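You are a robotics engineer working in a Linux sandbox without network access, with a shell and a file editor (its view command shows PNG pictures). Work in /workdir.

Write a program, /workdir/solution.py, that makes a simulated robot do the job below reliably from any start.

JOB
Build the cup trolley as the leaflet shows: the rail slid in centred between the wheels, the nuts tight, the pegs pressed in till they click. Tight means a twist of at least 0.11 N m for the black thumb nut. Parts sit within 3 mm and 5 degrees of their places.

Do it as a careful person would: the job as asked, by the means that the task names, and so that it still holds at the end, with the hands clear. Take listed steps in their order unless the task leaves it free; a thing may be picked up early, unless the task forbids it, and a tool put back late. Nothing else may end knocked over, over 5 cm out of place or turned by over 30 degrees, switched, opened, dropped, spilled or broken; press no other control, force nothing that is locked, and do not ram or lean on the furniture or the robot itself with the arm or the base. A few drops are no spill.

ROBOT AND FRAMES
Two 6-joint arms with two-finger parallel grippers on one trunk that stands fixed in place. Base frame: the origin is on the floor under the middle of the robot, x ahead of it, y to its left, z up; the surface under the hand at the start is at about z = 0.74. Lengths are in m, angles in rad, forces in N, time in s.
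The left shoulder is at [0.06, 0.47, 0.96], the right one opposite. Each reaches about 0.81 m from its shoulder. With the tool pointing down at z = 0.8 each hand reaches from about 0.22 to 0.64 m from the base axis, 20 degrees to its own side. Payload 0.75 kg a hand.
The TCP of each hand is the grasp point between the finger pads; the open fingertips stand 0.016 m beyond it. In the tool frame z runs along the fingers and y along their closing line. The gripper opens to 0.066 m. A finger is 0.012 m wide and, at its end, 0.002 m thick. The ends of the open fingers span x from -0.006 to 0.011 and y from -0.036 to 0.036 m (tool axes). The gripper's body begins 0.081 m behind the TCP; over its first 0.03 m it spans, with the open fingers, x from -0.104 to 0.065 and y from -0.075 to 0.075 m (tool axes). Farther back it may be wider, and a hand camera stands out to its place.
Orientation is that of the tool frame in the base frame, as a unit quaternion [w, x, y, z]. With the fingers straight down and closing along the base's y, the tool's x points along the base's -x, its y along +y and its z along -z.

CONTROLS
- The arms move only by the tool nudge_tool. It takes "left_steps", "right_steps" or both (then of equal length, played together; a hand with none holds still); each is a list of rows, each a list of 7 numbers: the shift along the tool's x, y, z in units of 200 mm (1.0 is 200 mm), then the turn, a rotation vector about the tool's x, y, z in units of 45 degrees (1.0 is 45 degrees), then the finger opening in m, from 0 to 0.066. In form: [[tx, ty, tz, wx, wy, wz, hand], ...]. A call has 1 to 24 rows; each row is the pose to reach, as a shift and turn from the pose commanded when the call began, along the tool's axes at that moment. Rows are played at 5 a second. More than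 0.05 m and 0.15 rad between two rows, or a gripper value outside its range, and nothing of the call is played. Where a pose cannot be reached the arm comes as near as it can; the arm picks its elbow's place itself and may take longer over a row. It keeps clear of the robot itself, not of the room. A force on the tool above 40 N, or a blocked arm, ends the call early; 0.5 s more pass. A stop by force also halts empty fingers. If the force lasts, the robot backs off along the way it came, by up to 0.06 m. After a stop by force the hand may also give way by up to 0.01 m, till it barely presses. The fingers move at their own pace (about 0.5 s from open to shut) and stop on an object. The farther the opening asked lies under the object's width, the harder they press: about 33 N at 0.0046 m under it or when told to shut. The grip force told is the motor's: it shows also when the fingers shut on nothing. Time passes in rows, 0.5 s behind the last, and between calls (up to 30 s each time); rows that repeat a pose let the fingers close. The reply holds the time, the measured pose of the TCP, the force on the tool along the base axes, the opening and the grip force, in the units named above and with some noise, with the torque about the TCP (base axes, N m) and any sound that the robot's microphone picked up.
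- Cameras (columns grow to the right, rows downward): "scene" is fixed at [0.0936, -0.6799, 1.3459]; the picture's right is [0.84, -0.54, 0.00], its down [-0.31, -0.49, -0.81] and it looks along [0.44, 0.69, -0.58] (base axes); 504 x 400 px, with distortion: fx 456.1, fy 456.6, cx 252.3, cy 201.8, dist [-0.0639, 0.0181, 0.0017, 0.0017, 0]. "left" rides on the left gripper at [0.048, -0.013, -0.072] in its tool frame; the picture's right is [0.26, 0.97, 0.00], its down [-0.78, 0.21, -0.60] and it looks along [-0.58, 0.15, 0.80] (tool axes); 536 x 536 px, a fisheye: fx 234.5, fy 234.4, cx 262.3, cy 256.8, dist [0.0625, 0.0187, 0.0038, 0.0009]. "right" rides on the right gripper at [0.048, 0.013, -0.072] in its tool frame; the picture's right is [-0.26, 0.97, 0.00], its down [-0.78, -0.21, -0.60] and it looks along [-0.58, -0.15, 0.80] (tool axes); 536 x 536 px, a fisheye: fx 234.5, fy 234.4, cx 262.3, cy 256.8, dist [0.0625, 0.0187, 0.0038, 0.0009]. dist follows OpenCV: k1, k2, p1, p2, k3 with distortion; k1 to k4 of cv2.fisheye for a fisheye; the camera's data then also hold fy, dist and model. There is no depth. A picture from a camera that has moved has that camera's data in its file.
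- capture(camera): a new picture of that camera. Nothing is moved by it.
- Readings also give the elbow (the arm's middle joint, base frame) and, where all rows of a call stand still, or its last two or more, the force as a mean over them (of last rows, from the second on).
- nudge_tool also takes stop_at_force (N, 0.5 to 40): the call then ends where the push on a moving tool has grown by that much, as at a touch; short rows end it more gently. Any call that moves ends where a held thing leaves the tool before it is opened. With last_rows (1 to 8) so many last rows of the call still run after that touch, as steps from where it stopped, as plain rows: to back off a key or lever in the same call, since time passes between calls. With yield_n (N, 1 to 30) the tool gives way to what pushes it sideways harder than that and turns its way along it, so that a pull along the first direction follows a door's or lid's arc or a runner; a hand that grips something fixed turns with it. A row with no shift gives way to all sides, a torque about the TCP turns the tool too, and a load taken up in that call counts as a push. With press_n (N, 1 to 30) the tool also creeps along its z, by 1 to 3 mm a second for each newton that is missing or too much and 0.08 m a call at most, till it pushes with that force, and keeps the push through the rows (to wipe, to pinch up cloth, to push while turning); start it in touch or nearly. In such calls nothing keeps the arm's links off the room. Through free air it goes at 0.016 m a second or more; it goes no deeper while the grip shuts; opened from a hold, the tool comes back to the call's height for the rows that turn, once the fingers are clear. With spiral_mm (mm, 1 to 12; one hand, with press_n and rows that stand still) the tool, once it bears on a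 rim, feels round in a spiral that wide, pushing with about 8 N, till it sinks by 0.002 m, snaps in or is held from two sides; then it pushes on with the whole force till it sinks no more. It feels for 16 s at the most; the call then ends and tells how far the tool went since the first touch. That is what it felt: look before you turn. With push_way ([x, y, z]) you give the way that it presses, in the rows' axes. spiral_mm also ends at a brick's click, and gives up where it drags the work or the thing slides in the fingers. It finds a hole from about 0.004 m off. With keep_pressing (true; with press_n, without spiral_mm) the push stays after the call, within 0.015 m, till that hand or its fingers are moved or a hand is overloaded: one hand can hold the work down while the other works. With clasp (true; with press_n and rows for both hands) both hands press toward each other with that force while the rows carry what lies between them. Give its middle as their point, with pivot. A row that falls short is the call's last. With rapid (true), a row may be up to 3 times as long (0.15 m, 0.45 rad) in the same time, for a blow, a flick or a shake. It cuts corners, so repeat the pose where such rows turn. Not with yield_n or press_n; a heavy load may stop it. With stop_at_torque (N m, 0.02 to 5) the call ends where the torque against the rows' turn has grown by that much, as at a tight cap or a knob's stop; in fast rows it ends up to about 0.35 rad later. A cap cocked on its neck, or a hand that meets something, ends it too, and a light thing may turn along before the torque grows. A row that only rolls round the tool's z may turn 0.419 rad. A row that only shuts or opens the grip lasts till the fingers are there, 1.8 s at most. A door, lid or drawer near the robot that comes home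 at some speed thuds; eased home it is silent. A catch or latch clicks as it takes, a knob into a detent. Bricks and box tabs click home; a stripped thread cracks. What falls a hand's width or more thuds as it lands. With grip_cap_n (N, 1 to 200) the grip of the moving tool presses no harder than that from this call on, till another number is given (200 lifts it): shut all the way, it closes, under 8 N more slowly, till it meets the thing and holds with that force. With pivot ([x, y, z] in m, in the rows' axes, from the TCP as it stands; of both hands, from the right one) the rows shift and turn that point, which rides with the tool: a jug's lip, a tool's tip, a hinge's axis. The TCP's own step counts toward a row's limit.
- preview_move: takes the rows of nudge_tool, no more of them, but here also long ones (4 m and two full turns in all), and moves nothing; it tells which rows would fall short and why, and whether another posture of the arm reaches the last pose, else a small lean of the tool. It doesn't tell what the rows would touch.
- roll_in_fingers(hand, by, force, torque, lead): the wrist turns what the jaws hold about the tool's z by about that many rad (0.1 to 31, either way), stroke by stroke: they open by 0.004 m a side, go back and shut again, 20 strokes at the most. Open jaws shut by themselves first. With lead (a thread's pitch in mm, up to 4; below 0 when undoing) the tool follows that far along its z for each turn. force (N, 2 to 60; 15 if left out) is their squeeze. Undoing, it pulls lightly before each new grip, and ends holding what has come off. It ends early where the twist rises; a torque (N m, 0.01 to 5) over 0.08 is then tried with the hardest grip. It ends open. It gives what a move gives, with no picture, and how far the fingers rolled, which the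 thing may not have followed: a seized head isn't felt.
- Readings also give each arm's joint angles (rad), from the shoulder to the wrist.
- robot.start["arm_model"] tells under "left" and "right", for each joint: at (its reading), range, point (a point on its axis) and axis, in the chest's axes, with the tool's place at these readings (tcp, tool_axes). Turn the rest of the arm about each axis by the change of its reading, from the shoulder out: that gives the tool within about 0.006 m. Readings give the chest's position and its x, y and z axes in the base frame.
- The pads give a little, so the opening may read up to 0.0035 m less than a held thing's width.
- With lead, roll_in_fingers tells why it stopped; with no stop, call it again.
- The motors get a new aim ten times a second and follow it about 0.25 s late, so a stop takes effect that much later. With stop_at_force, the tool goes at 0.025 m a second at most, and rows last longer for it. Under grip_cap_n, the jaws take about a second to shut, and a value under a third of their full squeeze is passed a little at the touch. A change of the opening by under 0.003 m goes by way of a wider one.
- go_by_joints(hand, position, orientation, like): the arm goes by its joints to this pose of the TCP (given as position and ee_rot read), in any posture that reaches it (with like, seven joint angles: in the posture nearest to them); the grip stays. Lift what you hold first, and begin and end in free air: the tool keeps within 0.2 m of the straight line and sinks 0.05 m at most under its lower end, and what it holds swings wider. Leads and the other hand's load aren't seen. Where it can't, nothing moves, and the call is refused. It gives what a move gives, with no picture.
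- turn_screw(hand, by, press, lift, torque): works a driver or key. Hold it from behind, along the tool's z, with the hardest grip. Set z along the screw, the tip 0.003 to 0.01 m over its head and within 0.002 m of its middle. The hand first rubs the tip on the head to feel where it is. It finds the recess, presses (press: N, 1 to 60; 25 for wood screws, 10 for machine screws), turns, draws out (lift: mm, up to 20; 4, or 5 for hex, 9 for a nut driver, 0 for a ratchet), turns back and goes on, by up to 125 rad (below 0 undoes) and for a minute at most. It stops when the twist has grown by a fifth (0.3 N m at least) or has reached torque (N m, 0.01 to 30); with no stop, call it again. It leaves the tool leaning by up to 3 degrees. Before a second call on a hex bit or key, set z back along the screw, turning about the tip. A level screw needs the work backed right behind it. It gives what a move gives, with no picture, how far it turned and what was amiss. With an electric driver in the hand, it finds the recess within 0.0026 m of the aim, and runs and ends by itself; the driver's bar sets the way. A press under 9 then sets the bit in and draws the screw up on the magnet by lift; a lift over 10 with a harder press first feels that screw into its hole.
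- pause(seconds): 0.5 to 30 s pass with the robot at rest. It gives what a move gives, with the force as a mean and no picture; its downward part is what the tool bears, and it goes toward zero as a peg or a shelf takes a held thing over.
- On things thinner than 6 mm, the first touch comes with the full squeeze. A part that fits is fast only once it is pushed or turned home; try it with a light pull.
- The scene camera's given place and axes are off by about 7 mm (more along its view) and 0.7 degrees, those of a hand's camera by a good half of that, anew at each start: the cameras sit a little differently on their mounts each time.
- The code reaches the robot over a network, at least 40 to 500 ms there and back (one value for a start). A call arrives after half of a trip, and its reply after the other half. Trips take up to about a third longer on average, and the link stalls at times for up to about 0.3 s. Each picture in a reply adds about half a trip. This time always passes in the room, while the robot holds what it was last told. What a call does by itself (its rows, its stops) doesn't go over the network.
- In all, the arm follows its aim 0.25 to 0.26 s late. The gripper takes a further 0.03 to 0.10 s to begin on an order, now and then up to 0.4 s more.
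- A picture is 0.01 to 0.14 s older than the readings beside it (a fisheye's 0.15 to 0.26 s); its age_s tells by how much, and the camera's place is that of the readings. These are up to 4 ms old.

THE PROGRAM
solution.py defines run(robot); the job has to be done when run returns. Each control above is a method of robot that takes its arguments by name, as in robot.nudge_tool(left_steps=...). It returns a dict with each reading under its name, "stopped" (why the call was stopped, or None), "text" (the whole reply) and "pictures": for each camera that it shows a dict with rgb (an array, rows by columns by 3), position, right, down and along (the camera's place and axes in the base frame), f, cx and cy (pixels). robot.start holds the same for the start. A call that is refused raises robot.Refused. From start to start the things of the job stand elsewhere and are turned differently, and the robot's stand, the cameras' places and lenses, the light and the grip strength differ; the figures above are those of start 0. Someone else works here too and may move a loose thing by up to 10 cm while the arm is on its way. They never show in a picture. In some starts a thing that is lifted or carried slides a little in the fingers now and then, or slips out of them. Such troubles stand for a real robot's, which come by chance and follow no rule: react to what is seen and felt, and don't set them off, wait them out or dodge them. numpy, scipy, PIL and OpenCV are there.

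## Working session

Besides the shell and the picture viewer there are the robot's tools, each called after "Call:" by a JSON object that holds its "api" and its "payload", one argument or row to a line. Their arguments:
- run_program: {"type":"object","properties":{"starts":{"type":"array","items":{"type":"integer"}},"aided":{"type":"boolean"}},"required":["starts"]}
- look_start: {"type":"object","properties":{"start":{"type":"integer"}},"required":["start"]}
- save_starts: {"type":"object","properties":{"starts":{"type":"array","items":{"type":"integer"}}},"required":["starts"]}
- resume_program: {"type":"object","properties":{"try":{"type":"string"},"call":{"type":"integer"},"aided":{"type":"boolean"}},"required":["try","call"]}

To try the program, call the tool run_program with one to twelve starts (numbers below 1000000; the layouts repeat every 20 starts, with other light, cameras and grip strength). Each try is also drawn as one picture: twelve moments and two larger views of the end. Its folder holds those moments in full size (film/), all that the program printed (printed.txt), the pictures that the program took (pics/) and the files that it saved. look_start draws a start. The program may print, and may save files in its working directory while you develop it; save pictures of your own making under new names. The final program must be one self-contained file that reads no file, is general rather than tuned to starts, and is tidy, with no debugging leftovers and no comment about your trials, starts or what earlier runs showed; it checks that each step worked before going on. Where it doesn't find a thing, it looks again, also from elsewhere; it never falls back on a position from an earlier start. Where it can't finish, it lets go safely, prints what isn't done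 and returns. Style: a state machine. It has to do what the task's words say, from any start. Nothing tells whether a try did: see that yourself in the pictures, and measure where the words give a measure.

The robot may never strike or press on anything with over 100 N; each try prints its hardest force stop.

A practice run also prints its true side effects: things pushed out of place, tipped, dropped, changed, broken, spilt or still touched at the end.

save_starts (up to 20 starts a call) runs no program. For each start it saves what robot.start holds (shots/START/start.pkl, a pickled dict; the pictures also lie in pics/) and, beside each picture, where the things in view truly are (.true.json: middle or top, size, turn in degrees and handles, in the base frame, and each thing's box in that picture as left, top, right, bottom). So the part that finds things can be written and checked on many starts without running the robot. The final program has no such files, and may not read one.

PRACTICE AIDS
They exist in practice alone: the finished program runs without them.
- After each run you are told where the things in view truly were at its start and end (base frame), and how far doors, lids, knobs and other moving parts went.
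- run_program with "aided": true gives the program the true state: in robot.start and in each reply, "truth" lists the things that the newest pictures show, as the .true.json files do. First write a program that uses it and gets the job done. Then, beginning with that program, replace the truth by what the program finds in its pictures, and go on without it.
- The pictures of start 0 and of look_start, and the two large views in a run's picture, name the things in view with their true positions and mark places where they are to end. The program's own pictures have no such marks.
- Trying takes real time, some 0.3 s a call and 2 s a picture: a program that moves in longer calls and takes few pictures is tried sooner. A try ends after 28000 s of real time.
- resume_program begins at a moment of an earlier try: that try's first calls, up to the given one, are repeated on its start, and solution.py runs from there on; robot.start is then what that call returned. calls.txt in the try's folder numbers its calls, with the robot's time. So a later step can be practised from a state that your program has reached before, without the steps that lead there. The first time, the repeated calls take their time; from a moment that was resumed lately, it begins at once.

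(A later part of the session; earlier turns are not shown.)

```bash
cd /workdir; cat src/survey.py src/motion.py
```

```text
from world import *


# ---------------------------------------------------------------- the first look round

SURE, LIKELY = 0.8, 0.62


def pair_up(world, marks, search, gate):
    """Gives each mark the part that it shows, after the common shift that explains most marks."""
    places = [mark.pose()[:2, 3] for mark in marks]
    offers = [(k, part, part.xy - places[k]) for k, mark in enumerate(marks) for part in world.of_kind(mark.kind)
              if norm(part.xy - places[k]) < search + 3 * gate]
    best, chosen = -1, {}
    for anchor, _, shift in [o for o in offers if norm(o[2]) < search] + [(None, None, np.zeros(2))]:
        pairs, worth = {}, -(norm(shift) / max(search, MM)) ** 2 / 2
        for k, part, d in sorted(offers, key=lambda o: norm(o[2] - shift)):
            slack = gate * (2.5 if LOOKS[part.kind][2] else 1)
            slack += 0 if anchor is None else 0.08 * norm(places[k] - places[anchor])
            if norm(d - shift) < slack and k not in pairs and part not in pairs.values():
                pairs[k] = part
                worth += marks[k].score ** 3 * (1 - (norm(d - shift) / slack) ** 2 / 2)
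        if worth > best:
            best, chosen = worth, pairs
    for k, mark in enumerate(marks):
        mark.part = chosen.get(k)


def map_marks(world, views, search):
    """Puts on the map whatever the views' colours show, one view after the other."""
    def fit(reaches):
        world.solve(views, [mark for view in views for mark in view.marks if mark.part], reaches)

    def adopt(view):
        for mark in view.marks:
            if mark.part is None and mark.score > SURE:
                mark.part = world.add(Part(mark.kind, mark.pose()), 3 * LOOSE)

    for view in views:
        for mark in view.marks:
            mark.part = None
    for view in views:
        pair_up(world, [mark for mark in view.marks if mark.score > SURE - 0.1], search, 0.009)
        fit((20, 10, 5))
        pair_up(world, view.marks, 0, 0.009)
        adopt(view)
        fit((5, 3))
    for _ in range(2):
        for part in world.parts[::-1]:
            twins = [other for other in world.of_kind(part.kind) if other is not part]
            if any(norm(other.xy - part.xy) < 0.8 * MM * LOOKS[part.kind][0][1] for other in twins):
                world.remove(part)
        for view in views:
            pair_up(world, view.marks, 0, 0.009)
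        fit((4, 3, 2))


def tape_line(views):
    """The yellow tape that marks off the other kit, as y at x = 0.45 and its slope."""
    xy = bench_grid((0.25, 0.2), (0.68, 0.6))
    seen, tape = np.zeros((2,) + xy.shape[:2])
    for view in views:
        px = view.pixels(at_height(xy, 0))
        seen += view.shows(px)
        tape += view.shows(px) * classes(view.sample(view.colours, px))["tape"]
    tape = cv2.blur(tape / np.maximum(seen, 1), (5, 1))
    lines = []
    for slope in np.arange(-0.3, 0.31, 0.02):
        steps = np.round(slope * (xy[:, 0, 0] - 0.45) / CELL).astype(int)
        along = np.mean([np.roll(row, -step) for row, step in zip(tape, steps)], 0)
        lines.append((along.max(), xy[0, along.argmax(), 1], slope))
    strength, y, slope = max(lines)
    return (y, slope) if strength > 0.25 else (BENCH[1, 1], 0.0)


class Ground:
    """Where the table was seen bare, and how high what stands elsewhere may be."""

    def __init__(self, views):
        self.xy = bench_grid()
        votes = np.zeros(self.xy.shape[:2])
        for view in views:
            px = view.pixels(at_height(self.xy, 0))
            look = classes(view.sample(view.colours, px))
            near = norm(at_height(self.xy, 0) - view.pose[:3, 3]) < 0.55
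            votes = np.maximum(votes, view.shows(px) * near * np.maximum(look["table"], look["tape"]))
        self.bare = cv2.medianBlur((votes > 0.6).astype(np.uint8), 3)
        self.tape = tape_line(views)

    def cells(self, image, xy):
        at = np.clip(np.round((xy - BENCH[0]) / CELL).astype(int), 0, np.array(image.shape) - 1)
        return image[at[..., 0], at[..., 1]]

    def bare_round(self, part):
        """The share of bare table round a part."""
        P = at_height(bench_grid(part.xy - 0.13, part.xy + 0.13, 3 * MM), 0)
        return self.cells(self.bare, P[np.abs(part.distance(P) - 10 * MM) < 4 * MM][:, :2]).mean()

    def raise_walls(self, parts):
        """What is neither bare table nor a part, far back or beyond the tape, is taken to stand tall."""
        covered = np.min([part.distance(at_height(self.xy, 0)) for part in parts], 0) < 8 * MM
        self.table = cv2.morphologyEx(self.bare | covered, cv2.MORPH_CLOSE, np.ones((7, 7), np.uint8))
        self.inside = CELL * cv2.distanceTransform(np.uint8(self.table * (self.ours(self.xy) > 0)), cv2.DIST_L2, 5)
        back = (self.table == 0) & (self.xy[..., 0] > 0.56) & (self.ours(self.xy) > -0.1)
        run = np.zeros(back.shape, np.float32)
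        for k in range(1, len(run)):
            run[k] = back[k] * (run[k - 1] + CELL)
        walls = np.maximum(np.minimum(2.5 * run, 0.22), 0.07 * (self.table == 0) * (self.ours(self.xy) < 0))
        self.walls = cv2.dilate(walls.astype(np.float32), np.ones((3, 11), np.uint8))

    def distance(self, P):
        """How far points lie over the leaflet and the other kit."""
        walls = self.cells(self.walls, P[..., :2])
        return np.where(walls > 0, P[..., 2] - TABLE - walls, np.inf)

    def ours(self, xy):
        """How far points lie on this side of the tape."""
        return self.tape[0] + self.tape[1] * (xy[..., 0] - 0.45) - xy[..., 1]


def worth(part, views, outlines, known):
    """How sure it is that a part is what it seems; one that was known before may go by its outline alone."""
    scores = sorted(mark.score for view in views for mark in view.marks if mark.part is part)[::-1] + [0, 0]
    support = sorted(outline.support() for outline in outlines if outline.part is part)[::-1] + [0, 0]
    by_colour = (0.7 * scores[0] + 0.3 * scores[1]) * (0.5 + 0.3 * support[0] + 0.2 * support[1])
    return max(by_colour, 0.75 * support[1] * (part in known))


def sift(world, worths, wanted, trolley):
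    """Keeps the surest parts of each kind, and none that lies within a larger one."""
    kept = []
    for kind in ("plate", "deck", "rail", "holder", "pad", "wheel", "nut", "spacer"):
        for part in sorted(world.of_kind(kind), key=worths.get, reverse=True):
            part.worth = worths[part]
            if part in trolley or (worths[part] > 0.5 and sum(other.kind == kind for other in kept) < wanted[kind]
                                   and all(other.distance(part.pose[:3, 3]) > 4 * MM for other in kept)):
                kept.append(part)
            else:
                world.remove(part)


def find_pegs(world, views, count):
    """Puts on the map the pegs that stand in the holder."""
    pegs = [Part("peg", holder.pose @ frame((x, 0, 0))) for holder in world.of_kind("holder") for x in PEG_ROW]
    support = {peg: sorted(Outline(view, peg, pegs).support() for view in views)[-2] for peg in pegs}
    for peg in sorted(pegs, key=support.get, reverse=True)[:count]:
        world.add(peg, (2 * MM, 2 * MM, 0.1))


def survey(world, views, wanted, trolley):
    """Finds the loose parts, the trolley if it is begun, and the arms' errors in views from above; gives the ground."""
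    for part in world.of_kind("peg"):
        world.remove(part)
    known = world.parts[:]
    for part in known:
        world.add(part, (5 * MM, 5 * MM, 5 * DEG))
    for view in views:
        view.marks = [mark for mark in view.marks if not any(part.covers(mark, view) for part in trolley)]
    map_marks(world, views, 0.01 if known else 0.07)
    ground = Ground(views)
    for part in world.parts[:]:
        if part not in known and (ground.ours(part.xy) < -15 * MM or ground.bare_round(part) < 0.6):
            world.remove(part)
    for reaches in ((5, 4, 3), (3, 2, 2), (2, 2)):
        outlines = [outline for view in views for outline in world.outlines(view)]
        marks = [mark for view in views for mark in view.marks if mark.part in world.parts]
        world.solve(views, outlines + marks, reaches)
        if reaches[0] == 3:
            sift(world, {part: worth(part, views, outlines, known) for part in world.parts}, wanted, trolley)
    world.commit()
    ground.raise_walls(world.parts)
    find_pegs(world, views, wanted["peg"])
    return ground
from survey import *


# ---------------------------------------------------------------- moving the arms

def line(A, B, step=0.03, turn=0.12):
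    """Poses on the straight way from A to B, without A."""
    d = gap(A, B)
    n = int(max(1, np.ceil(norm(d[:3]) / step), np.ceil(norm(d[3:]) / turn)))
    return [nudged(A, d * k / n) for k in range(1, n + 1)]


def twisted(poses, point, angle):
    """The same poses, turned to and fro about the upright through a point."""
    swings = angle * np.sin(np.linspace(0, np.pi * max(1, round(len(poses) / 4)), len(poses) + 1)[1:])
    return [frame(point) @ frame(R=rot_z(swing)) @ frame(-point) @ T for T, swing in zip(poses, swings)]


def wiggled(poses, first, last):
    """The same poses with the fingertips circling from the wrist, on a radius that goes from one size to another."""
    sizes, back = np.linspace(first, last, len(poses)) / HAND, frame((0, 0, -HAND))
    return [T @ back @ frame(R=spin((size * np.cos(k), size * np.sin(k), 0))) @ inv(back)
            for k, (T, size) in enumerate(zip(poses, sizes))]


class Arm:
    """One arm: what it reads, what it was last told, and what it holds."""

    def __init__(self, hand, calibration, reply):
        self.hand, self.calibration = hand, calibration
        self.read(reply)
        self.aim, self.exact, self.opening = self.q.copy(), False, OPEN
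        self.learnt = np.zeros((2, 6))
        self.held, self.grasp = None, None

    def read(self, reply):
        w, x, y, z = reply[self.hand + "_ee_rot"]
        self.q = inverse(self.hand, frame(reply[self.hand + "_position"], Rotation.from_quat([x, y, z, w]).as_matrix()))
        self.width = reply[self.hand + "_grip_width"]
        self.force = np.array(reply[self.hand + "_wrist_force"])
        self.joints = list(reply[self.hand + "_joint angles"])

    @property
    def tool(self):
        return self.calibration.tool(self.q)

    def lags(self, q):
        """How far each joint reads from its command while it turns forward, and backward."""
        fore = FOREARM * np.sin(q[1] + q[2])
        out = norm(UPPER_ARM) * np.sin(q[1] + 0.2) + fore
        lags = np.array([[-2.5, 4, -2, -2.5, -3, -2], [2.5, 28 + 16 * ramp(out, 0.25, 0.58), 12, 2.5, 3, 2]])
        lags[:, 1:3] += WEIGHTS.get(self.held and self.held.kind, 0) * np.array([[4, 3], [10, 7]]) * (out, fore)
        ahead, back = 1e-3 * lags + self.learnt
        return (ahead + back) / 2 + np.outer((-0.5, 0.5), np.maximum(back - ahead, 2e-3))

    def commands(self, readings):
        """Joint commands that lead through these readings in spite of friction, and each joint's last way."""
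        last, way, out = self.q.copy(), np.zeros(6), []
        for q in readings:
            moving = np.abs(q - last) > 7e-4
            way[moving], last[moving] = np.sign(q - last)[moving], q[moving]
            ahead, back = self.lags(q)
            out.append(last - (ahead + back) / 2 - way * (ahead - back) / 2)
        return out, way

    def learn(self, q, way):
        """Corrects the lags by how far the joints came to rest from a reading that was meant."""
        miss = np.clip(self.q - q, -0.012, 0.012)
        self.learnt += 0.5 * miss * np.array([way > 0, way < 0])

    def rows(self, commands):
        """The rows of nudge_tool for joint commands."""
        back = inv(forward(self.hand, self.aim))
        steps = [back @ forward(self.hand, command) for command in commands]
        return [[float(v) for v in np.r_[T[:3, 3] / 0.2, turn_of(T[:3, :3]) / (45 * DEG), self.opening]] for T in steps]


class Body:
    """The robot: both arms and their cameras."""

    def __init__(self, robot, world):
        self.robot, self.world = robot, world
        self.arms = {hand: Arm(hand, world.arms[hand], robot.start) for hand in SIDE}
        self.reply = None

    def call(self, control, **arguments):
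        self.reply = getattr(self.robot, control)(**arguments)
        for arm in self.arms.values():
            arm.read(self.reply)
        return self.reply

    def lose_track(self, arm):
        """After a call that moved the command by itself, that is taken to lie where the arm rests."""
        arm.aim, arm.exact = arm.q - arm.lags(arm.q).mean(0), False

    def retrack(self, arm):
        """Sets the command to a known pose near the present one; needs free air."""
        if not arm.exact:
            aim = arm.q - arm.lags(arm.q).mean(0)
            T = forward(arm.hand, aim)
            x, y, z, w = Rotation.from_matrix(T[:3, :3]).as_quat().tolist()
            self.call("go_by_joints", hand=arm.hand, position=T[:3, 3].tolist(), orientation=[w, x, y, z], like=arm.joints)
            arm.aim, arm.exact = aim, True

    def send(self, arm, commands, **options):
        """Plays joint commands; steps that are too long for a row are split."""
        fine = [arm.aim]
        for command in commands:
            d = gap(forward(arm.hand, fine[-1]), forward(arm.hand, command))
            n = int(max(norm(d[:3]) / 0.045, norm(d[3:]) / 0.135, np.abs(command - fine[-1]).max() / 0.3)) + 1
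            fine += list(np.linspace(fine[-1], command, n + 1)[1:])
        for k in range(1, len(fine), 24):
            batch = fine[k:k + 24]
            self.call("nudge_tool", **{arm.hand + "_steps": arm.rows(batch)}, **options)
            arm.aim = batch[-1]
            if self.reply["stopped"]:
                self.lose_track(arm)
                return False
        return True

    def follow(self, arm, poses, rest=2, free=True, **options):
        """Leads the tool through true poses, and leaves the joints without strain so that they don't creep."""
        readings = [arm.calibration.reading(T) for T in poses]
        commands, way = arm.commands(readings)
        last = readings[-1]
        done = self.send(arm, commands + commands[-1:] * rest + [last - arm.lags(last).mean(0)] * (rest > 0), **options)
        if done and free and rest:
            arm.learn(last, way)
        return done

    def go(self, arm, T, step=0.03, **options):
        return self.follow(arm, line(arm.tool, T, step), **options)

    def reach(self, arm, T, within=0.5 * MM, tries=4):
        """Corrects the tool's place till the readings agree with a pose."""
        for _ in range(tries):
            miss = gap(arm.tool, T)
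            if norm(miss[:2]) < within and abs(miss[2]) < 3 * within and norm(miss[3:]) < 0.8 * DEG:
                break
            self.go(arm, T)

    def grip(self, arm, opening, rows=1, **options):
        arm.opening = float(np.clip(opening, 0, OPEN))
        return self.send(arm, [arm.aim] * rows, **options)

    def snap(self, arm):
        """A picture from the hand's camera, placed by the arm's calibration."""
        view = View(self.robot.capture(camera=arm.hand)["pictures"][arm.hand])
        view.hand, view.slip, view.opening = arm.hand, np.zeros(6), arm.width
        arm.q = view.q = inverse(arm.hand, view.pose @ inv(nominal_mount(arm.hand)))
        view.mask_hand(arm.calibration.mount, arm.width)
        self.world.locate(view)
        return view
```

```bash
cd /workdir; cat src/plan.py src/hands.py
```

```text
from motion import *


# ---------------------------------------------------------------- where the hand may stand

REACH = 0.592
TILTS = np.array([0, 10, 18, 25, 31, 37, 43]) * DEG
HEADINGS = np.arange(24) * 15 * DEG
GRIPS = {  # in mm: width, room on each side, height of the pinch, its depth in the fingers, lowest place of the tips
    "plate": (9.7, 9, 25, 10, 14), "spacer": (16.6, 7, 5, 3.5, 1.5), "wheel": (36, 6, 8, 5, 1.5),
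    "rail": (20, 7, 11, 8, 2), "deck": (39.4, 8, 18, 6, 11.5), "nut": (20, 7, 8.5, 5.5, 2),
    "pad": (55.6, 5.2, 10, 7, 2.5), "peg": (12, 5, 48, 10, 20)}


def opening_for(kind):
    return min(OPEN, (GRIPS[kind][0] + 2 * GRIPS[kind][1]) * MM)


def grasp_pose(kind, p, heading, tilt):
    """The tool's pose for pinching a part above the point p of its base."""
    _, _, height, depth, lowest = GRIPS[kind]
    height = max(height, lowest + 6 * np.sin(tilt) + depth * np.cos(tilt))
    across = 0 if kind == "nut" and tilt == 0 else 3.5
    return pointing(p + height * MM * UP, heading, tilt) @ frame(-MM * np.array([across, 0, 16 - depth]))


def hand_points(opening):
    """Points on the underside of the hand, in the tool's frame."""
    cuts = np.array([(16, -5, 11, 0, 3), (0, -7, 13, 0, 10), (-20, -14, 17, 2, 19), (-40, -21, 25, 4, 25), (-60, -26, 28, 6, 25)])
    cuts = np.r_[cuts, (cuts[1:] + cuts[:-1]) / 2]
    finger = MM * np.array([(x, y, z) for z, x0, x1, y0, y1 in cuts for x in (x0, (x0 + x1) / 2, x1) for y in (y0, y1)])
    body = [(x, y, -81) for x in np.linspace(-104, 65, 15) for y in np.linspace(-75, 75, 13)]
    body += [(x, y, z) for x in (-104, 70) for y in np.linspace(-75, 75, 5) for z in (-115, -160)]
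    body += [(x, y, -66) for x in (40, 52, 64) for y in (-24, -8, 8, 24)]
    return np.vstack(both_fingers(finger, opening) + [MM * np.array(body)])


def underside(part):
    """Points on the underside of a part, in its own frame."""
    P = np.c_[bench_grid((-0.12, -0.056), (0.121, 0.057), 8 * MM).reshape(-1, 2), np.zeros(31 * 15)]
    return P[part.shape.distance(P) < 4 * MM]


def clearances(P, things):
    """For each of several sets of points, how near it comes to each thing."""
    low, high = P.reshape(-1, 3).min(0)[:2], P.reshape(-1, 3).max(0)[:2]
    near = [thing for thing in things if not isinstance(thing, Part)
            or norm(thing.xy - np.clip(thing.xy, low, high)) < thing.radius + 0.02]
    return np.array([thing.distance(P).min(-1) for thing in near])


def strain(hand, T):
    """How awkward a pose is for an arm; infinite if it is out of reach."""
    q, stretch = inverse(hand, T), norm(wrist(hand, T))
    if stretch > REACH or stretch < 0.2 or q[4] < 12 * DEG or q[4] > 105 * DEG or abs(q[5]) > 140 * DEG or q[2] > 2.6:
        return np.inf
    return 2 * ramp(stretch, 0.56, REACH) ** 2 + 0.25 * q[5] ** 2 + 0.5 * q[3] ** 2


def stance_costs(hand, kind, p, things, tilts=TILTS, headings=HEADINGS, opening=None):
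    """The cost of pinching a part at p, for each tilt and heading of the tool."""
    points = hand_points(opening_for(kind) if opening is None else opening)
    poses = [grasp_pose(kind, p, heading, tilt) for tilt in tilts for heading in headings]
    costs = np.array([max(strain(hand, T), strain(hand, raised(T, 0.07))) for T in poses])
    costs += np.repeat(2.5 * (np.asarray(tilts) / (30 * DEG)) ** 2, len(headings))
    able = np.flatnonzero(np.isfinite(costs))
    if len(able):
        room = clearances(np.array([apply(poses[k], points) for k in able]), things)
        costs[able] += np.sum(4 * ramp(room, 12 * MM, 0) ** 2 + 30 * ramp(room, 1 * MM, -4 * MM), 0)
    return costs.reshape(len(tilts), len(headings))


Move = namedtuple("Move", "cost hand spot tilt heading goal", defaults=[None] * 5)
ROUND = ("spacer", "wheel", "nut", "pad", "peg")


def holds(part):
    """Where a part may be pinched, and with which headings: the plate so that the fingers close toward its middle."""
    yaw = yaw_of(part.pose)
    if part.kind == "plate":
        return [(spot, yaw + np.arctan2(spot[1], spot[0]) + np.array([1, -1]) * np.pi / 2) for spot in STUDS]
    if part.kind == "rail":
        return [(np.array([-RAIL_GRIP, 0, 0]), np.array([yaw]))]
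    return [(np.zeros(3), HEADINGS)]


def best_move(part, goal, things, tilts=TILTS):
    """The easiest way for one hand to pick a part up and take it to a pose."""
    best, others = Move(np.inf), [thing for thing in things if thing is not part]
    for hand in SIDE:
        for spot, headings in holds(part):
            start = stance_costs(hand, part.kind, apply(part.pose, spot), others, tilts, headings)
            for end in [goal, goal @ frame(R=rot_z(np.pi))][:1 + (part.kind in ("plate", "deck"))]:
                if start.min() >= best.cost:
                    break
                turn = yaw_of(end) - yaw_of(part.pose)
                finish = stance_costs(hand, part.kind, apply(end, spot), others, tilts, headings + turn)
                costs = start + (finish.min(1, keepdims=True) if part.kind in ROUND else finish)
                i, j = np.unravel_index(costs.argmin(), costs.shape)
                if part.kind in ROUND:
                    end = end @ frame(R=rot_z(headings[finish[i].argmin()] - headings[j]))
                if costs[i, j] < best.cost:
                    best = Move(costs[i, j], hand, spot, tilts[i], headings[j], end)
    return best


def free_places(part, things, ground, reserved):
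    """Poses on the table where a part would have room, away from reserved points."""
    xy = bench_grid((0.26, -0.36), (0.6, 0.33), 0.02).reshape(-1, 2)
    yaw = yaw_of(part.pose)
    P = at_height(xy, 0)[:, None] + underside(part)[::1 if part.kind in ROUND else 3] @ rot_z(yaw).T
    room = np.min([thing.distance(P).min(1) for thing in things if thing is not part], 0)
    room = np.minimum(room, ground.cells(ground.inside, P[..., :2]).min(1) - 0.01)
    if len(reserved):
        room = np.minimum(room, cKDTree(reserved[:, :2]).query(P[..., :2])[0].min(1) + 0.01)
    return [(on_table(*p, yaw), 4 * ramp(d, 0.04, 0.02)) for p, d in zip(xy, room) if d > 0.02]


def best_stop(part, goal, things, ground, reserved, tilts=TILTS):
    """A move to a free place from which the part is easy to take on to its goal, and the cost of both moves."""
    hands = [hand for hand in SIDE if np.isfinite(stance_costs(hand, part.kind, goal[:3, 3], [ground], tilts).min())]
    offers = []
    for place, cost in free_places(part, things, ground, reserved):
        far = min((norm(place[:2, 3] - shoulder(hand)[:2]) for hand in hands), default=1)
        offers.append((cost + 8 * ramp(far, 0.52, 0.62) + 6 * norm(place[:2, 3] - part.xy), cost, place))
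    best, tried, others = (np.inf, None), [], [thing for thing in things if thing is not part]
    for _, cost, place in sorted(offers, key=lambda offer: offer[0]):
        if len(tried) < (5 if best[1] else 25) and all(norm(place[:2, 3] - xy) > 0.035 for xy in tried):
            tried.append(place[:2, 3])
            first = best_move(part, place, things)
            if first.cost + cost < best[0]:
                cost += first.cost + best_move(Part(part.kind, place), goal, others, tilts).cost
                best = (cost, first) if cost < best[0] else best
    return best


def way_over(A, B, hand, points, things, margin, step):
    """Poses from A to B: straight up, across as low as is safe, and straight down."""
    start, end = (inverse(hand, T)[5] for T in (A, B))
    middle = nudged(A, gap(A, B) / 2)
    if abs(wrapped(inverse(hand, middle)[5]) - (start + end) / 2) > np.pi / 2:
        middle = middle @ frame(R=rot_z(np.pi))
    across = [A] + line(A, middle, 0.02) + line(middle, B, 0.02)
    for height in np.arange(min(A[2, 3], B[2, 3]), TABLE + 0.3, 0.01):
        level = [raised(T, max(0, height - T[2, 3])) for T in across]
        P = np.array([apply(T, points) for T in level])
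        if min(clearances(P, things).min(), P[..., 2].min() - TABLE) > margin:
            break
    way = [A]
    for T in (level[0], level[len(line(A, middle, 0.02))], level[-1], B):
        way += line(way[-1], T, step, 3.5 * step)
    return way[1:]


# ---------------------------------------------------------------- where the trolley is built

CHEST = 0.185
RAIL_GRIP, RAIL_START = 42 * MM, -0.197


def zone(pose, x0, x1, half):
    """Points on the table that fill a strip along a pose's x."""
    xy = bench_grid((x0, -half), (x1 + MM, half + MM), half / round(half / 0.008)).reshape(-1, 2)
    return apply(pose, np.c_[xy, np.zeros(len(xy))])


def stand(station, margin):
    """The table under the finished trolley."""
    return np.vstack([zone(station, -0.076 - margin, 0.076 + margin, 0.05 + margin),
                      zone(station, -0.11 - margin, 0.11 + margin, 0.01 + margin)])


def lane(station, margin):
    """The table under the rail as it comes in."""
    return zone(station, RAIL_START - 0.11 - margin, -0.08, 0.02 + margin)


def in_the_way(station, parts, margin):
    """The parts that lie where the trolley is to stand, or would be left lying where the rail comes in."""
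    near = [part for part in parts if part.kind not in ("plate", "peg") and norm(part.xy - station[:2, 3]) < 0.45]
    return [part for part in near if part.distance(stand(station, margin)).min() < 0
            or part.kind not in ("spacer", "wheel", "rail") and part.distance(lane(station, margin)).min() < 0]


def lean_costs(hand, P, margin, most):
    """What it costs to tilt the tool so far that it reaches points."""
    far = norm(P[:, :2] - shoulder(hand)[:2]) + margin
    lean = np.arcsin(ramp(far, 0.582, 0.782))
    return np.where(lean <= most, 0.6 * ramp(far, 0.555, 0.582) + 2 * (lean / (30 * DEG)) ** 2, np.inf)


def station_strain(station, margin):
    """How hard the work is at a station: wheels and rail come from the right, nuts go on upright, pegs come from the left."""
    studs, around = apply(station, STUDS), apply(station, np.r_[PEG_HOLES, -PEG_HOLES])
    wheels = np.minimum(lean_costs("right", studs, margin, 34 * DEG), 3.5 + lean_costs("left", studs, margin, 30 * DEG))
    nuts = np.minimum(lean_costs("left", studs, margin, 0), 4 + lean_costs("right", studs, margin, 0))
    cost = 2 * wheels.sum() + nuts.sum() + lean_costs("left", around, margin, 25 * DEG).sum()
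    if not np.isfinite(cost) or lane(station, margin)[:, 0].min() < CHEST + 2 * margin:
        return np.inf
    return cost + min(feed_strain(station, tilt, margin) for tilt in TILTS[:4])


def feed_strain(station, tilt, margin):
    """How hard it is for the right arm to bring the rail in with a tilt of the tool."""
    return 4 * (tilt / (30 * DEG)) ** 2 + max(
        strain("right", grasp_pose("rail", apply(station, (x, 0, 0.019)), yaw_of(station), tilt))
        for x in (RAIL_START - RAIL_GRIP, -0.08 + margin))


def choose_station(world, ground):
    """The place for the plate that makes the work easiest."""
    bother = {"holder": np.inf, "deck": 25, "rail": 25, "pad": 3, "nut": 3, "spacer": 3, "wheel": 3}
    places = [on_table(x, y, yaw) for x in np.arange(0.30, 0.49, 0.01) for y in np.arange(-0.1, 0.19, 0.01)
              for yaw in np.arange(40, 151, 10) * DEG]
    best = (np.inf, None)
    for cost, place in sorted(((station_strain(place, 8 * MM), place) for place in places), key=lambda offer: offer[0]):
        inside = ground.cells(ground.inside, zone(place, -0.076, 0.076, 0.05)[:, :2]).min()
        cost += 6 * ramp(inside, 0.05, 0.015) ** 2
        if cost < best[0] and inside > 0.012:
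            cost += sum(bother[part.kind] for part in in_the_way(place, world.parts, 14 * MM))
            cost += sum(3 * ramp(peg.distance(stand(place, 0)).min(), 0.05, 0.015) for peg in world.of_kind("peg"))
            best = min(best, (cost, place), key=lambda offer: offer[0])
    return best[1]
from plan import *


# ---------------------------------------------------------------- looking, picking and putting

LOOKOUTS = [(0.36, 0.34, 0.97, 0, 20), (0.52, 0.29, 0.97, 5, 0), (0.50, 0.10, 0.97, 15, 35), (0.36, 0.07, 0.96, 5, 0)]
ASIDES = [(0, 0, 0, 0, 0), (-0.03, 0.06, 0.02, 0, -35), (0.03, -0.05, -0.03, 10, 25)]


class Trouble(Exception):
    """A step that didn't work out, but may be tried again."""


def lookout(hand, x, y, z, tilt=0, turn=0):
    p = (x, y * SIDE[hand], z)
    return pointing(p, bearing(hand, p) + turn * DEG * SIDE[hand], tilt * DEG)


class Hands:
    """What the robot can do with the parts on its table."""

    def __init__(self, robot):
        self.world = World()
        self.body = Body(robot, self.world)
        self.arms, self.ground = self.body.arms, None

    def things(self):
        return self.world.parts + ([self.ground] if self.ground else [])

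    # -- moving about

    def travel(self, arm, T, opening=None):
        """Takes the hand over everything on the table to a pose."""
        points, margin, step = hand_points(max(arm.width, opening or 0)), 0.02, 0.035
        if arm.held:
            points = np.vstack([points, apply(arm.grasp, underside(arm.held))])
            margin, step = (0.022, 0.03) if arm.held.kind in ROUND else (0.035, 0.02)
        way = way_over(arm.tool, T, arm.hand, points, self.things(), margin, step) if self.ground else line(arm.tool, T, 0.04)
        if opening is not None:
            arm.opening = opening
        if not self.body.follow(arm, way):
            raise Trouble("the arm was stopped on its way")

    def park(self, arm):
        T = lookout(arm.hand, 0.28, 0.42, 0.98)
        if norm(gap(arm.tool, T)[:3]) > 0.05:
            self.travel(arm, T)

    def use(self, hand):
        """Gives an arm the table to itself."""
        for arm in self.arms.values():
            if arm.hand != hand:
                self.park(arm)
        return self.arms[hand]

    # -- looking

    def look_round(self, aside):
        """Pictures of the whole table from both hands, with the marks of parts in them."""
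        views = []
        for hand, order in (("right", 1), ("left", -1)):
            arm, seen = self.use(hand), []
            self.body.retrack(arm)
            for place in LOOKOUTS[::order]:
                self.travel(arm, lookout(hand, *np.add(place, aside)), OPEN)
                seen.append(self.body.snap(arm))
            if not self.ground:
                arm.calibration.mount = fit_mount(seen, nominal_mount(hand))
            views += seen[::-order]
        for view in views:
            view.mask_hand(self.world.arms[view.hand].mount, OPEN)
            self.world.locate(view)
            view.colours, plan = colours(view)[0], Plan(view)
            view.marks = [Mark(view, kind, *found) for kind in LOOKS for found in plan.find(kind, LIKELY)]
        return views

    def look(self, arm, *loose, tipped=True):
        """Takes a picture and fits the map to it; loose parts may have shifted a little."""
        world, view = self.world, self.body.snap(arm)
        held = [arm.held] if arm.held else []
        for part in held:
            part.pose = view.tool @ arm.grasp
        for part in loose:
            world.add(part, (3 * MM, 3 * MM, 3 * DEG))
        world.solve([view], world.outlines(view, held), (9, 7, 5, 4, 3))
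        for outline in world.outlines(view, held):
            if outline.part in loose and outline.support() < 0.6:
                outline.part.pose = outline.search(12 * MM, 14 * DEG * (outline.part.radius > 0.1))
                world.add(outline.part, (3 * MM, 3 * MM, 3 * DEG))
                world.solve([view], world.outlines(view, held), (5, 4, 3))
        outlines = [outline for outline in world.outlines(view, held) if outline.support() > 0.35]
        world.solve([view], outlines, (3, 2, 2))
        world.commit()
        arm.calibration.slip = view.slip
        view.support = {outline.part: outline.support() for outline in outlines}
        if arm.held:
            self.see_held(arm, view, tipped)
        return view

    def see_held(self, arm, view, tipped):
        """Finds how the part lies in the fingers; a small one is taken to be upright unless it clearly isn't."""
        part, fits = arm.held, []
        pinch = view.tool @ frame((3.5 * MM, 0, (16 - GRIPS[part.kind][3]) * MM))
        steady, slipped = {"rail": ((0.02, 2, 0.7), (0.02, 10, 3)), "deck": ((1, 2, 2), (2, 10, 6))}.get(
            part.kind, ((0.1, 0.1, 0.1), (2, 10, 0.1)))
        for shift, turn, reaches in (((2, 0.5, 1), steady, (7, 5, 4, 3, 2, 2)),
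                                     ((4, 0.5, 4), slipped, (16, 12, 9, 7, 5, 4, 3, 2, 2))):
            part.pose = view.tool @ arm.grasp
            support = fit_alone(view, part, [], pinch, np.r_[np.array(shift) * MM, np.array(turn) * DEG], reaches)
            fits.append((support - 0.2 * len(fits), support, part.pose))
            if support > 0.6 or not tipped:
                break
        _, view.held, part.pose = max(fits, key=lambda fit: fit[0])
        if view.held < 0.3 or not self.holds(arm, part.kind):
            raise Trouble(f"the {part.kind} isn't properly in the fingers")
        arm.grasp = inv(view.tool) @ part.pose

    # -- picking and putting

    @staticmethod
    def holds(arm, kind):
        return abs(arm.width - (GRIPS[kind][0] - 1) * MM) < 4 * MM

    def take_hold(self, part, move):
        """Closes the fingers on a part; gives the arm."""
        def grasp():
            return grasp_pose(part.kind, apply(part.pose, move.spot), move.heading + yaw_of(part.pose) - yaw, move.tilt)

        arm, body, yaw = self.use(move.hand), self.body, yaw_of(part.pose)
        body.retrack(arm)
        self.travel(arm, raised(grasp(), 0.04), opening_for(part.kind))
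        view = self.look(arm, part)
        if view.support.get(part, 0) < 0.45:
            raise Trouble(f"the {part.kind} isn't where it was")
        body.follow(arm, line(arm.tool, raised(grasp(), 0.025)) + line(raised(grasp(), 0.025), grasp(), 0.007))
        body.reach(arm, grasp(), 1.2 * MM, 2)
        body.grip(arm, 0, 2)
        self.look(arm, part)
        self.world.remove(part)
        arm.held, arm.grasp = part, inv(arm.tool) @ part.pose
        return arm

    def pick(self, part, move):
        arm = self.take_hold(part, move)
        self.body.go(arm, raised(arm.tool, 0.03 if part.kind in ROUND else 0.045), 0.008)
        return arm

    def let_go(self, arm, rise=0.04):
        """Opens the fingers and takes them straight up; gives the part."""
        part, arm.held = arm.held, None
        self.body.grip(arm, opening_for(part.kind), 2)
        self.body.go(arm, raised(arm.tool, rise), 0.012)
        return part

    def put(self, arm, place):
        """Sets the held part down on the table."""
        self.travel(arm, raised(place, 0.04) @ inv(arm.grasp))
        self.body.go(arm, raised(place, -0.5 * MM) @ inv(arm.grasp), 0.006, free=False)
        part, pose = arm.held, arm.tool @ arm.grasp
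        part.pose = on_table(*pose[:2, 3], yaw_of(pose))
        self.world.add(self.let_go(arm))
        if self.look(arm, part).support.get(part, 0) < 0.45:
            raise Trouble(f"the {part.kind} isn't where it was put")

    def shift(self, part, move):
        self.put(self.pick(part, move), move.goal)
```

```bash
cd /workdir; cat src/job.py tools/dbg.py tools/dev.py
```

```text
from hands import *


# ---------------------------------------------------------------- the job

STUD_TIP, SHOULDER = 56 * MM, 38 * MM


class Job(Hands):
    """The steps of the leaflet as states; each does one part and names the next state."""

    def __init__(self, robot):
        super().__init__(robot)
        self.plate, self.station, self.state = None, None, "survey"
        self.troubles = []

    def step(self):
        try:
            self.state = getattr(self, self.state)()
        except Trouble as trouble:
            print(f"{self.state}: {trouble}")
            self.troubles.append(self.state)
            self.state = "recover"

    # -- what the steps share

    def reserved(self):
        return np.vstack([stand(self.station, 0.02), lane(self.station, 0.01)])

    def free_seats(self, kind, spots):
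        taken = [place[:2, 3] for joined, place in self.plate.joined if joined == kind]
        return [frame(spot + SEAT[kind] * MM * UP) for spot in spots if all(norm(spot[:2] - xy) > 0.01 for xy in taken)]

    def fetch(self, parts, seat, tilts=TILTS):
        """Picks up the part that is easiest to take to a seat, by way of a stop on the table if need be."""
        for _ in range(3):
            goal, things = self.plate.pose @ seat, self.things()
            move, part = min(((best_move(part, goal, things, tilts), part) for part in parts), key=lambda o: o[0].cost)
            if move.cost > 12:
                cost, first, stopping = min((best_stop(part, goal, things, self.ground, self.reserved(), tilts) + (part,)
                                             for part in parts), key=lambda o: o[0])
                if cost + 4 < move.cost:
                    self.shift(stopping, first)
                    continue
            if np.isfinite(move.cost):
                arm = self.pick(part, move)
                return arm, frame(seat[:3, 3], self.plate.pose[:3, :3].T @ move.goal[:3, :3])
        raise Trouble(f"no way to bring the {parts[0].kind}")

    def over(self, arm, seat, height, ahead=0.0):
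        """The tool's pose that holds its part over a seat, at a height above the table."""
        return self.plate.pose @ frame((seat[0, 3] + ahead, seat[1, 3], height), seat[:3, :3]) @ inv(arm.grasp)

    def align(self, arm, target, tipped=True):
        """Looks and corrects till the held part is where it should be, as the trolley stands."""
        for _ in range(3):
            if self.look(arm, self.plate, tipped=tipped).support.get(self.plate, 0) < 0.4:
                raise Trouble("the trolley isn't where it was")
            off = norm(gap(arm.tool, target())[:3])
            self.body.reach(arm, target(), 0.4 * MM)
            if off < 3 * MM:
                break

    def face_station(self, part):
        """Names that end of a long part its front which points more the station's way."""
        if abs(wrapped(yaw_of(part.pose) - yaw_of(self.station))) > np.pi / 2:
            part.pose = part.pose @ frame(R=rot_z(np.pi))
            self.world.add(part, (2 * MM, 2 * MM, 2 * DEG))

    def shown(self, view, kind, seat):
        """How well a view bears out a part on the trolley."""
        return Outline(view, Part(kind, self.plate.pose @ seat), self.world.parts).support()

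    # -- the states

    def survey(self):
        """Finds every part that isn't built in yet; looks again from elsewhere while one is missing."""
        world, views = self.world, []
        trolley = [self.plate] if self.plate and self.plate.joined else []
        built = [kind for part in trolley for kind in ["plate"] + [joined for joined, _ in part.joined]]
        wanted = {kind: count - built.count(kind) for kind, count in COUNT.items()}
        for aside in ASIDES:
            views += self.look_round(aside)
            self.ground = survey(world, views, wanted, trolley)
            missing = [kind for kind, count in wanted.items() if len(world.of_kind(kind)) < count]
            if not missing:
                break
            print("missing", missing)
        else:
            raise Trouble("can't find the " + ", ".join(missing))
        self.plate = world.of_kind("plate")[0]
        self.station = self.plate.pose if trolley else choose_station(world, self.ground)
        return "clear"

    def recover(self):
        """Frees the hands after a trouble."""
        for arm in self.arms.values():
            if arm.held:
                self.put_aside(arm)
            elif arm.tool[2, 3] < TABLE + 0.1:
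                self.body.go(arm, raised(arm.tool, 0.05), 0.012)
        return "survey"

    def put_aside(self, arm):
        part = arm.held
        if arm.width < (GRIPS[part.kind][0] - 5) * MM:
            self.let_go(arm)
            return
        self.body.go(arm, raised(arm.tool, 0.03), 0.008)
        part.pose = arm.tool @ arm.grasp
        places = [(cost + 20 * norm(place[:2, 3] - part.xy) + strain(arm.hand, place @ inv(arm.grasp)), place)
                  for place, cost in free_places(part, self.things(), self.ground, self.reserved())]
        self.put(arm, min(places, key=lambda offer: offer[0])[1])

    def clear(self):
        """Moves aside what lies where the trolley is to be built."""
        blocking = in_the_way(self.station, self.world.parts, 14 * MM)
        if not blocking:
            return "set_plate"
        offers = [best_stop(part, raised(self.station, 0.04), self.things(), self.ground, self.reserved(),
                            TILTS[:1] if part.kind == "nut" else TILTS) + (part,) for part in blocking]
        _, move, part = min(offers, key=lambda offer: offer[0])
        self.shift(part, move)
        return "clear"

    def set_plate(self):
        plate = self.plate
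        if plate.joined:
            return "spacers"
        self.face_station(plate)
        if station_strain(plate.pose, 0) < station_strain(self.station, 8 * MM) + 5 \
                and not in_the_way(plate.pose, self.world.parts, 4 * MM):
            self.station = plate.pose
            return "spacers"
        self.shift(plate, best_move(plate, self.station, self.things()))
        return "set_plate"

    def spacers(self):
        return "spacers" if self.slip_on("spacer") else "wheels"

    def wheels(self):
        return "wheels" if self.slip_on("wheel") else "rail"

    def slip_on(self, kind):
        """Puts a spacer or a wheel on the next axle; tells whether there was one."""
        seats = self.free_seats(kind, STUDS)
        if not seats:
            return False
        body = self.body
        arm, seat = self.fetch(self.world.of_kind(kind), seats[0])
        part, grasp = arm.held, arm.grasp

        def at(height):
            return self.over(arm, seat, height)

        self.travel(arm, at(STUD_TIP + 12 * MM))
        self.align(arm, lambda: at(STUD_TIP + 5 * MM))
        for attempt in range(4):
            if arm.held:
                body.go(arm, at(SHOULDER + 5 * MM), 0.005)
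                self.align(arm, lambda: at(SHOULDER + 4 * MM), False)
                axle = apply(self.plate.pose, seat[:3, 3])
                body.follow(arm, twisted(line(at(SHOULDER + 4 * MM), at(SHOULDER - 10 * MM), 0.9 * MM), axle, 12 * DEG), free=False)
                print("   in", gap(at(SHOULDER - 10 * MM), arm.tool)[:3] / MM)
                if gap(at(SHOULDER), arm.tool)[2] < -5 * MM:
                    body.go(arm, at(seat[2, 3] + 2 * MM), 0.004, free=False)
                    print("   down", gap(at(seat[2, 3] + 2 * MM), arm.tool)[:3] / MM)
                    self.look(arm, self.plate, tipped=False)
                    print("   bias", (arm.tool[:3, :3].T @ gap(at(seat[2, 3] + 2 * MM), arm.tool)[:3]) / MM, gap(at(seat[2, 3] + 2 * MM), arm.tool)[:3] / MM)
                self.let_go(arm)
            view = self.look(arm, self.plate)
            support, height = max((self.shown(view, kind, raised(seat, z)), seat[2, 3] + z)
                                  for z in np.arange(0, SHOULDER + MM - seat[2, 3], MM))
            print("   seat", support, height / MM)
            if support > 0.35 and height < seat[2, 3] + 2.5 * MM:
                self.plate.join(kind, seat)
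                return True
            arm.grasp = grasp
            body.go(arm, at(height if support > 0.5 else SHOULDER), 0.007)
            body.grip(arm, 0, 2)
            if self.holds(arm, kind):
                arm.held = part
            else:
                body.grip(arm, opening_for(kind), 2)
                body.go(arm, at(STUD_TIP + 8 * MM), 0.012)
        raise Trouble(f"the {kind} isn't on its seat")

    def rail(self):
        """Slides the rail in till it lies in both pairs of wheels."""
        if not self.free_seats("rail", [np.zeros(3)]):
            return "centre_rail"
        body, rail, plate = self.body, self.world.of_kind("rail")[0], self.plate
        self.face_station(rail)
        tilt = min(TILTS[:4], key=lambda tilt: feed_strain(plate.pose, tilt, 0))
        arm, seat = self.fetch([rail], frame((RAIL_START, 0, SEAT["rail"] * MM)), np.array([tilt]))

        def at(front, lift=0.0):
            return self.over(arm, frame(), seat[2, 3] + lift, front - 0.11)

        self.travel(arm, at(RAIL_START + 0.11, 0.015))
        self.align(arm, lambda: at(RAIL_START + 0.11))
        for wheels in (-0.056, 0.056):
            for lift in MM * np.array([0, 1.5, -1.5, 3, -3]):
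                body.go(arm, at(wheels - 0.015, lift), 0.006, free=wheels < 0)
                self.align(arm, lambda: at(wheels - 0.014, lift))
                before = plate.pose
                body.go(arm, at(wheels + 0.013, lift), 0.002, free=False)
                self.look(arm, plate)
                print("   pair", gap(before, plate.pose)[:2] / MM, gap(at(wheels + 0.013), arm.tool) / MM)
                if apply(inv(plate.pose), apply(rail.pose, (0.11, 0, 0)))[0] > wheels + 3 * MM:
                    break
            else:
                body.go(arm, at(RAIL_START + 0.11), 0.006, free=False)
                raise Trouble("the rail doesn't go between the wheels")
        seat = frame((apply(inv(plate.pose), rail.pose[:3, 3])[0], 0, seat[2, 3]))
        self.let_go(arm)
        plate.join("rail", seat)
        return "centre_rail"

    def rail_offset(self, view):
        """How far the rail lies from the middle, by its ends in a view."""
        plate = self.plate
        seat = plate.part_with("rail")[0]
        rail = Part("rail", plate.pose @ seat)
        support = fit_alone(view, rail, [plate], plate.pose, (10 * MM, 0.3 * MM, 0.3 * MM, 1e-4, 1e-4, 1e-4), (12, 8, 5, 3, 2, 2))
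        offset = apply(inv(plate.pose), rail.pose[:3, 3])[0]
        plate.join("rail", frame((offset, 0, seat[2, 3])))
        print("   rail", support, offset / MM)
        return offset

    def centre_rail(self):
        """Takes the rail by its end and moves it to the middle."""
        body, plate, arm = self.body, self.plate, self.use("right")
        tilt = min(TILTS[:4], key=lambda tilt: feed_strain(plate.pose, tilt, 0))

        def at(offset):
            return grasp_pose("rail", apply(plate.pose, (offset - 0.098, 0, SEAT["rail"] * MM)), yaw_of(plate.pose), tilt)

        body.retrack(arm)
        self.travel(arm, raised(at(dict(plate.joined)["rail"][0, 3]), 0.035), opening_for("rail"))
        for _ in range(5):
            offset = self.rail_offset(self.look(arm, plate))
            if abs(offset) < 1.2 * MM:
                return "deck"
            body.go(arm, at(offset), 0.007)
            body.reach(arm, at(offset), 0.7 * MM, 2)
            body.grip(arm, 0, 2)
            start = arm.tool
            body.go(arm, nudged(start, np.r_[-offset * plate.pose[:3, 0], 0, 0, 0]), 0.004, free=False)
            offset += gap(start, arm.tool)[:3] @ plate.pose[:3, 0]
            plate.join("rail", frame((offset, 0, plate.part_with("rail")[0][2, 3])))
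            body.grip(arm, opening_for("rail"), 2)
            body.go(arm, raised(arm.tool, 0.035), 0.01)
        raise Trouble("the rail doesn't stay in the middle")
import sys; sys.path.insert(0,'/workdir/tools')
from dev import *
from du import crop, grid, NAME
from job import *
import copy
np.set_printoptions(linewidth=200,suppress=True,precision=1)
def overlay(H,view,name,extra=(),c=(262,215),half=150,sc=3):
    held=[a.held for a in H.arms.values() if a.held and a.hand==view.hand]
    O=H.world.outlines(view,held); pts=[np.vstack([o.project()[0] for o in O]) if O else [],np.vstack([Outline(view,p).project()[0] for p in held+list(extra)]) if held or extra else []]
    cv2.imwrite(f'o_{name}.png',crop(view,c,half,sc,pts,gamma=0.75))
def tr(robot,kinds=None,near=None,r=0.13):
    out=[]
    for t in robot.truth or []:
        k=NAME.get(t['name'],t['name'])
        if (kinds is None or k in kinds) and (near is None or norm(np.array(t['centre'][:2])-near[:2])<r): out.append(f"{k}{np.round((np.array(t['centre'])-[0,0,TABLE])*1e3).astype(int).tolist()}y{t['yaw']:.0f}t{t['tilt']}".replace(' ',''))
    return ' '.join(out)
def save(H,tag=''):
    r=H.body.robot; H.body.robot=None; rep=H.body.reply; H.body.reply=None
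    pickle.dump(H,open(f'state{r.n+r.base}.pkl','wb')); H.body.robot=r; H.body.reply=rep; print('==',r.n+r.base,tag,'t',round(r.last['clock']))
def load(robot,run,n):
    H=pickle.load(open(f'/workdir/runs/{run}/state{n}.pkl','rb')); H.body.robot=robot
    if robot: robot.base=n
    H.troubles=getattr(H,'troubles',[])
    for p in H.world.parts+[a.held for a in H.arms.values() if a.held]:
        J=getattr(p,'joined',[]); p.joined=[]; p.shape=SHAPES[p.kind]
        for j in J: p.join(*j)
    return H
_look=Hands.look
def look(self,arm,*loose,**kw):
    r=self.body.robot; g0=arm.grasp; p0=[p.pose for p in loose]; snap=self.body.snap; got=[]
    self.body.snap=lambda a:(got.append(snap(a)),got[-1])[1]
    try: v=_look(self,arm,*loose,**kw)
    finally:
        del self.body.snap; v=got[-1]; n=r.n+r.base
        with open('looks.pkl','ab') as f: pickle.dump(dict(n=r.n,hand=v.hand,tool=v.tool,mount=arm.calibration.mount,opening=v.opening,parts=[(p.kind,p.pose,list(p.joined)) for p in self.world.parts],held=(arm.held.kind,arm.held.pose) if arm.held else None),f)
        sup=getattr(v,'support',{}); s=f' L{n} {arm.hand[0]}'
        for p,q in zip(loose,p0): d=gap(q,p.pose); s+=f' {p.kind} {sup.get(p,0):.2f} {np.r_[d[:2]/MM,d[5]/DEG]}'
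        if arm.held: d=gap(g0,arm.grasp); s+=f' held {getattr(v,"held",0):.2f} {np.r_[d[:3]/MM,d[3:]/DEG]} w{arm.width*1e3:.1f}'
        print(s+(' T '+tr(r,['rail','deck','plate']) if arm.held and arm.held.kind in ('rail','deck') else '')); overlay(self,v,f'{n}')
    return v
Hands.look=look
_th=Hands.take_hold
def take_hold(self,part,move):
    print(f' take {part.kind} {part.xy*1e3} {move.hand} cost {move.cost:.1f} tilt {move.tilt/DEG:.0f} head {(move.heading-bearing(move.hand,part.xy))/DEG:.0f}'); return _th(self,part,move)
Hands.take_hold=take_hold
def play(H,until='done',steps=99):
    r=H.body.robot
    for _ in range(steps):
        if H.state==until: break
        H.step(); save(H,H.state)
        if H.plate and r.truth: print('  T',tr(r,None,H.plate.xy,0.075))

RES={}
def start(robot,table):
    """resumed runs find their saved state by the clock"""
    t=robot.start['clock']
    if t<1: return Job(robot)
    best=None
    for run,n in table:
        for l in open(f'/workdir/runs/{run}/calls.txt'):
            if l.split()[0]==str(n) and (best is None or abs(float(l.split()[1])-t)<best[0]): best=(abs(float(l.split()[1])-t),run,n)
    print('resume',best); return load(robot,*best[1:])
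import sys; sys.path.insert(0,'/workdir/src')
import pickle, numpy as np, time, os, traceback
class Tap:
    """logs every call and reply"""
    def __init__(s,robot):
        s._r=robot; s.base=0; s.start=robot.start; s.Refused=robot.Refused; s.n=0; s.f=open('calls.pkl','wb'); s.truth={}
        pickle.dump(('start',{},dict(robot.start)),s.f); s.see(robot.start); s.last=robot.start
    def see(s,r):
        if r.get('truth'): s.truth=r['truth']
    def __getattr__(s,name):
        if name.startswith('_'): raise AttributeError(name)
        def call(**kw):
            s.n+=1
            try: r=getattr(s._r,name)(**kw)
            except s.Refused as e:
                print('REFUSED',name,e); pickle.dump((name,kw,str(e)),s.f); raise
            pickle.dump((name,kw,dict(r)),s.f); s.f.flush(); s.see(r)
            if 'clock' in r: s.last=r
            if r.get('stopped'): print('STOPPED',s.n,r['stopped'])
            return r
        return call
def calls(run):
    out=[]
    with open(f'/workdir/runs/{run}/calls.pkl','rb') as f:
        while True:
            try: out.append(pickle.load(f))
            except EOFError: return out
class Replay:
    """plays a log back to the program, whatever it asks"""
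    class Refused(Exception): pass
    class End(BaseException): pass
    def __init__(s,run,n=0): s.log=calls(run); s.start=s.last=s.log[0][2]; s.n=n; s.truth=s.start.get('truth')
    def __getattr__(s,name):
        if name.startswith('_'): raise AttributeError(name)
        def call(**kw):
            s.n+=1
            if s.n>=len(s.log) or s.log[s.n][0]!=name: raise s.End(f'call {s.n} {name}')
            r=s.log[s.n][2]
            if isinstance(r,str): raise s.Refused(r)
            if 'clock' in r: s.last=r
            if r.get('truth'): s.truth=r['truth']
            return r
        return call
```

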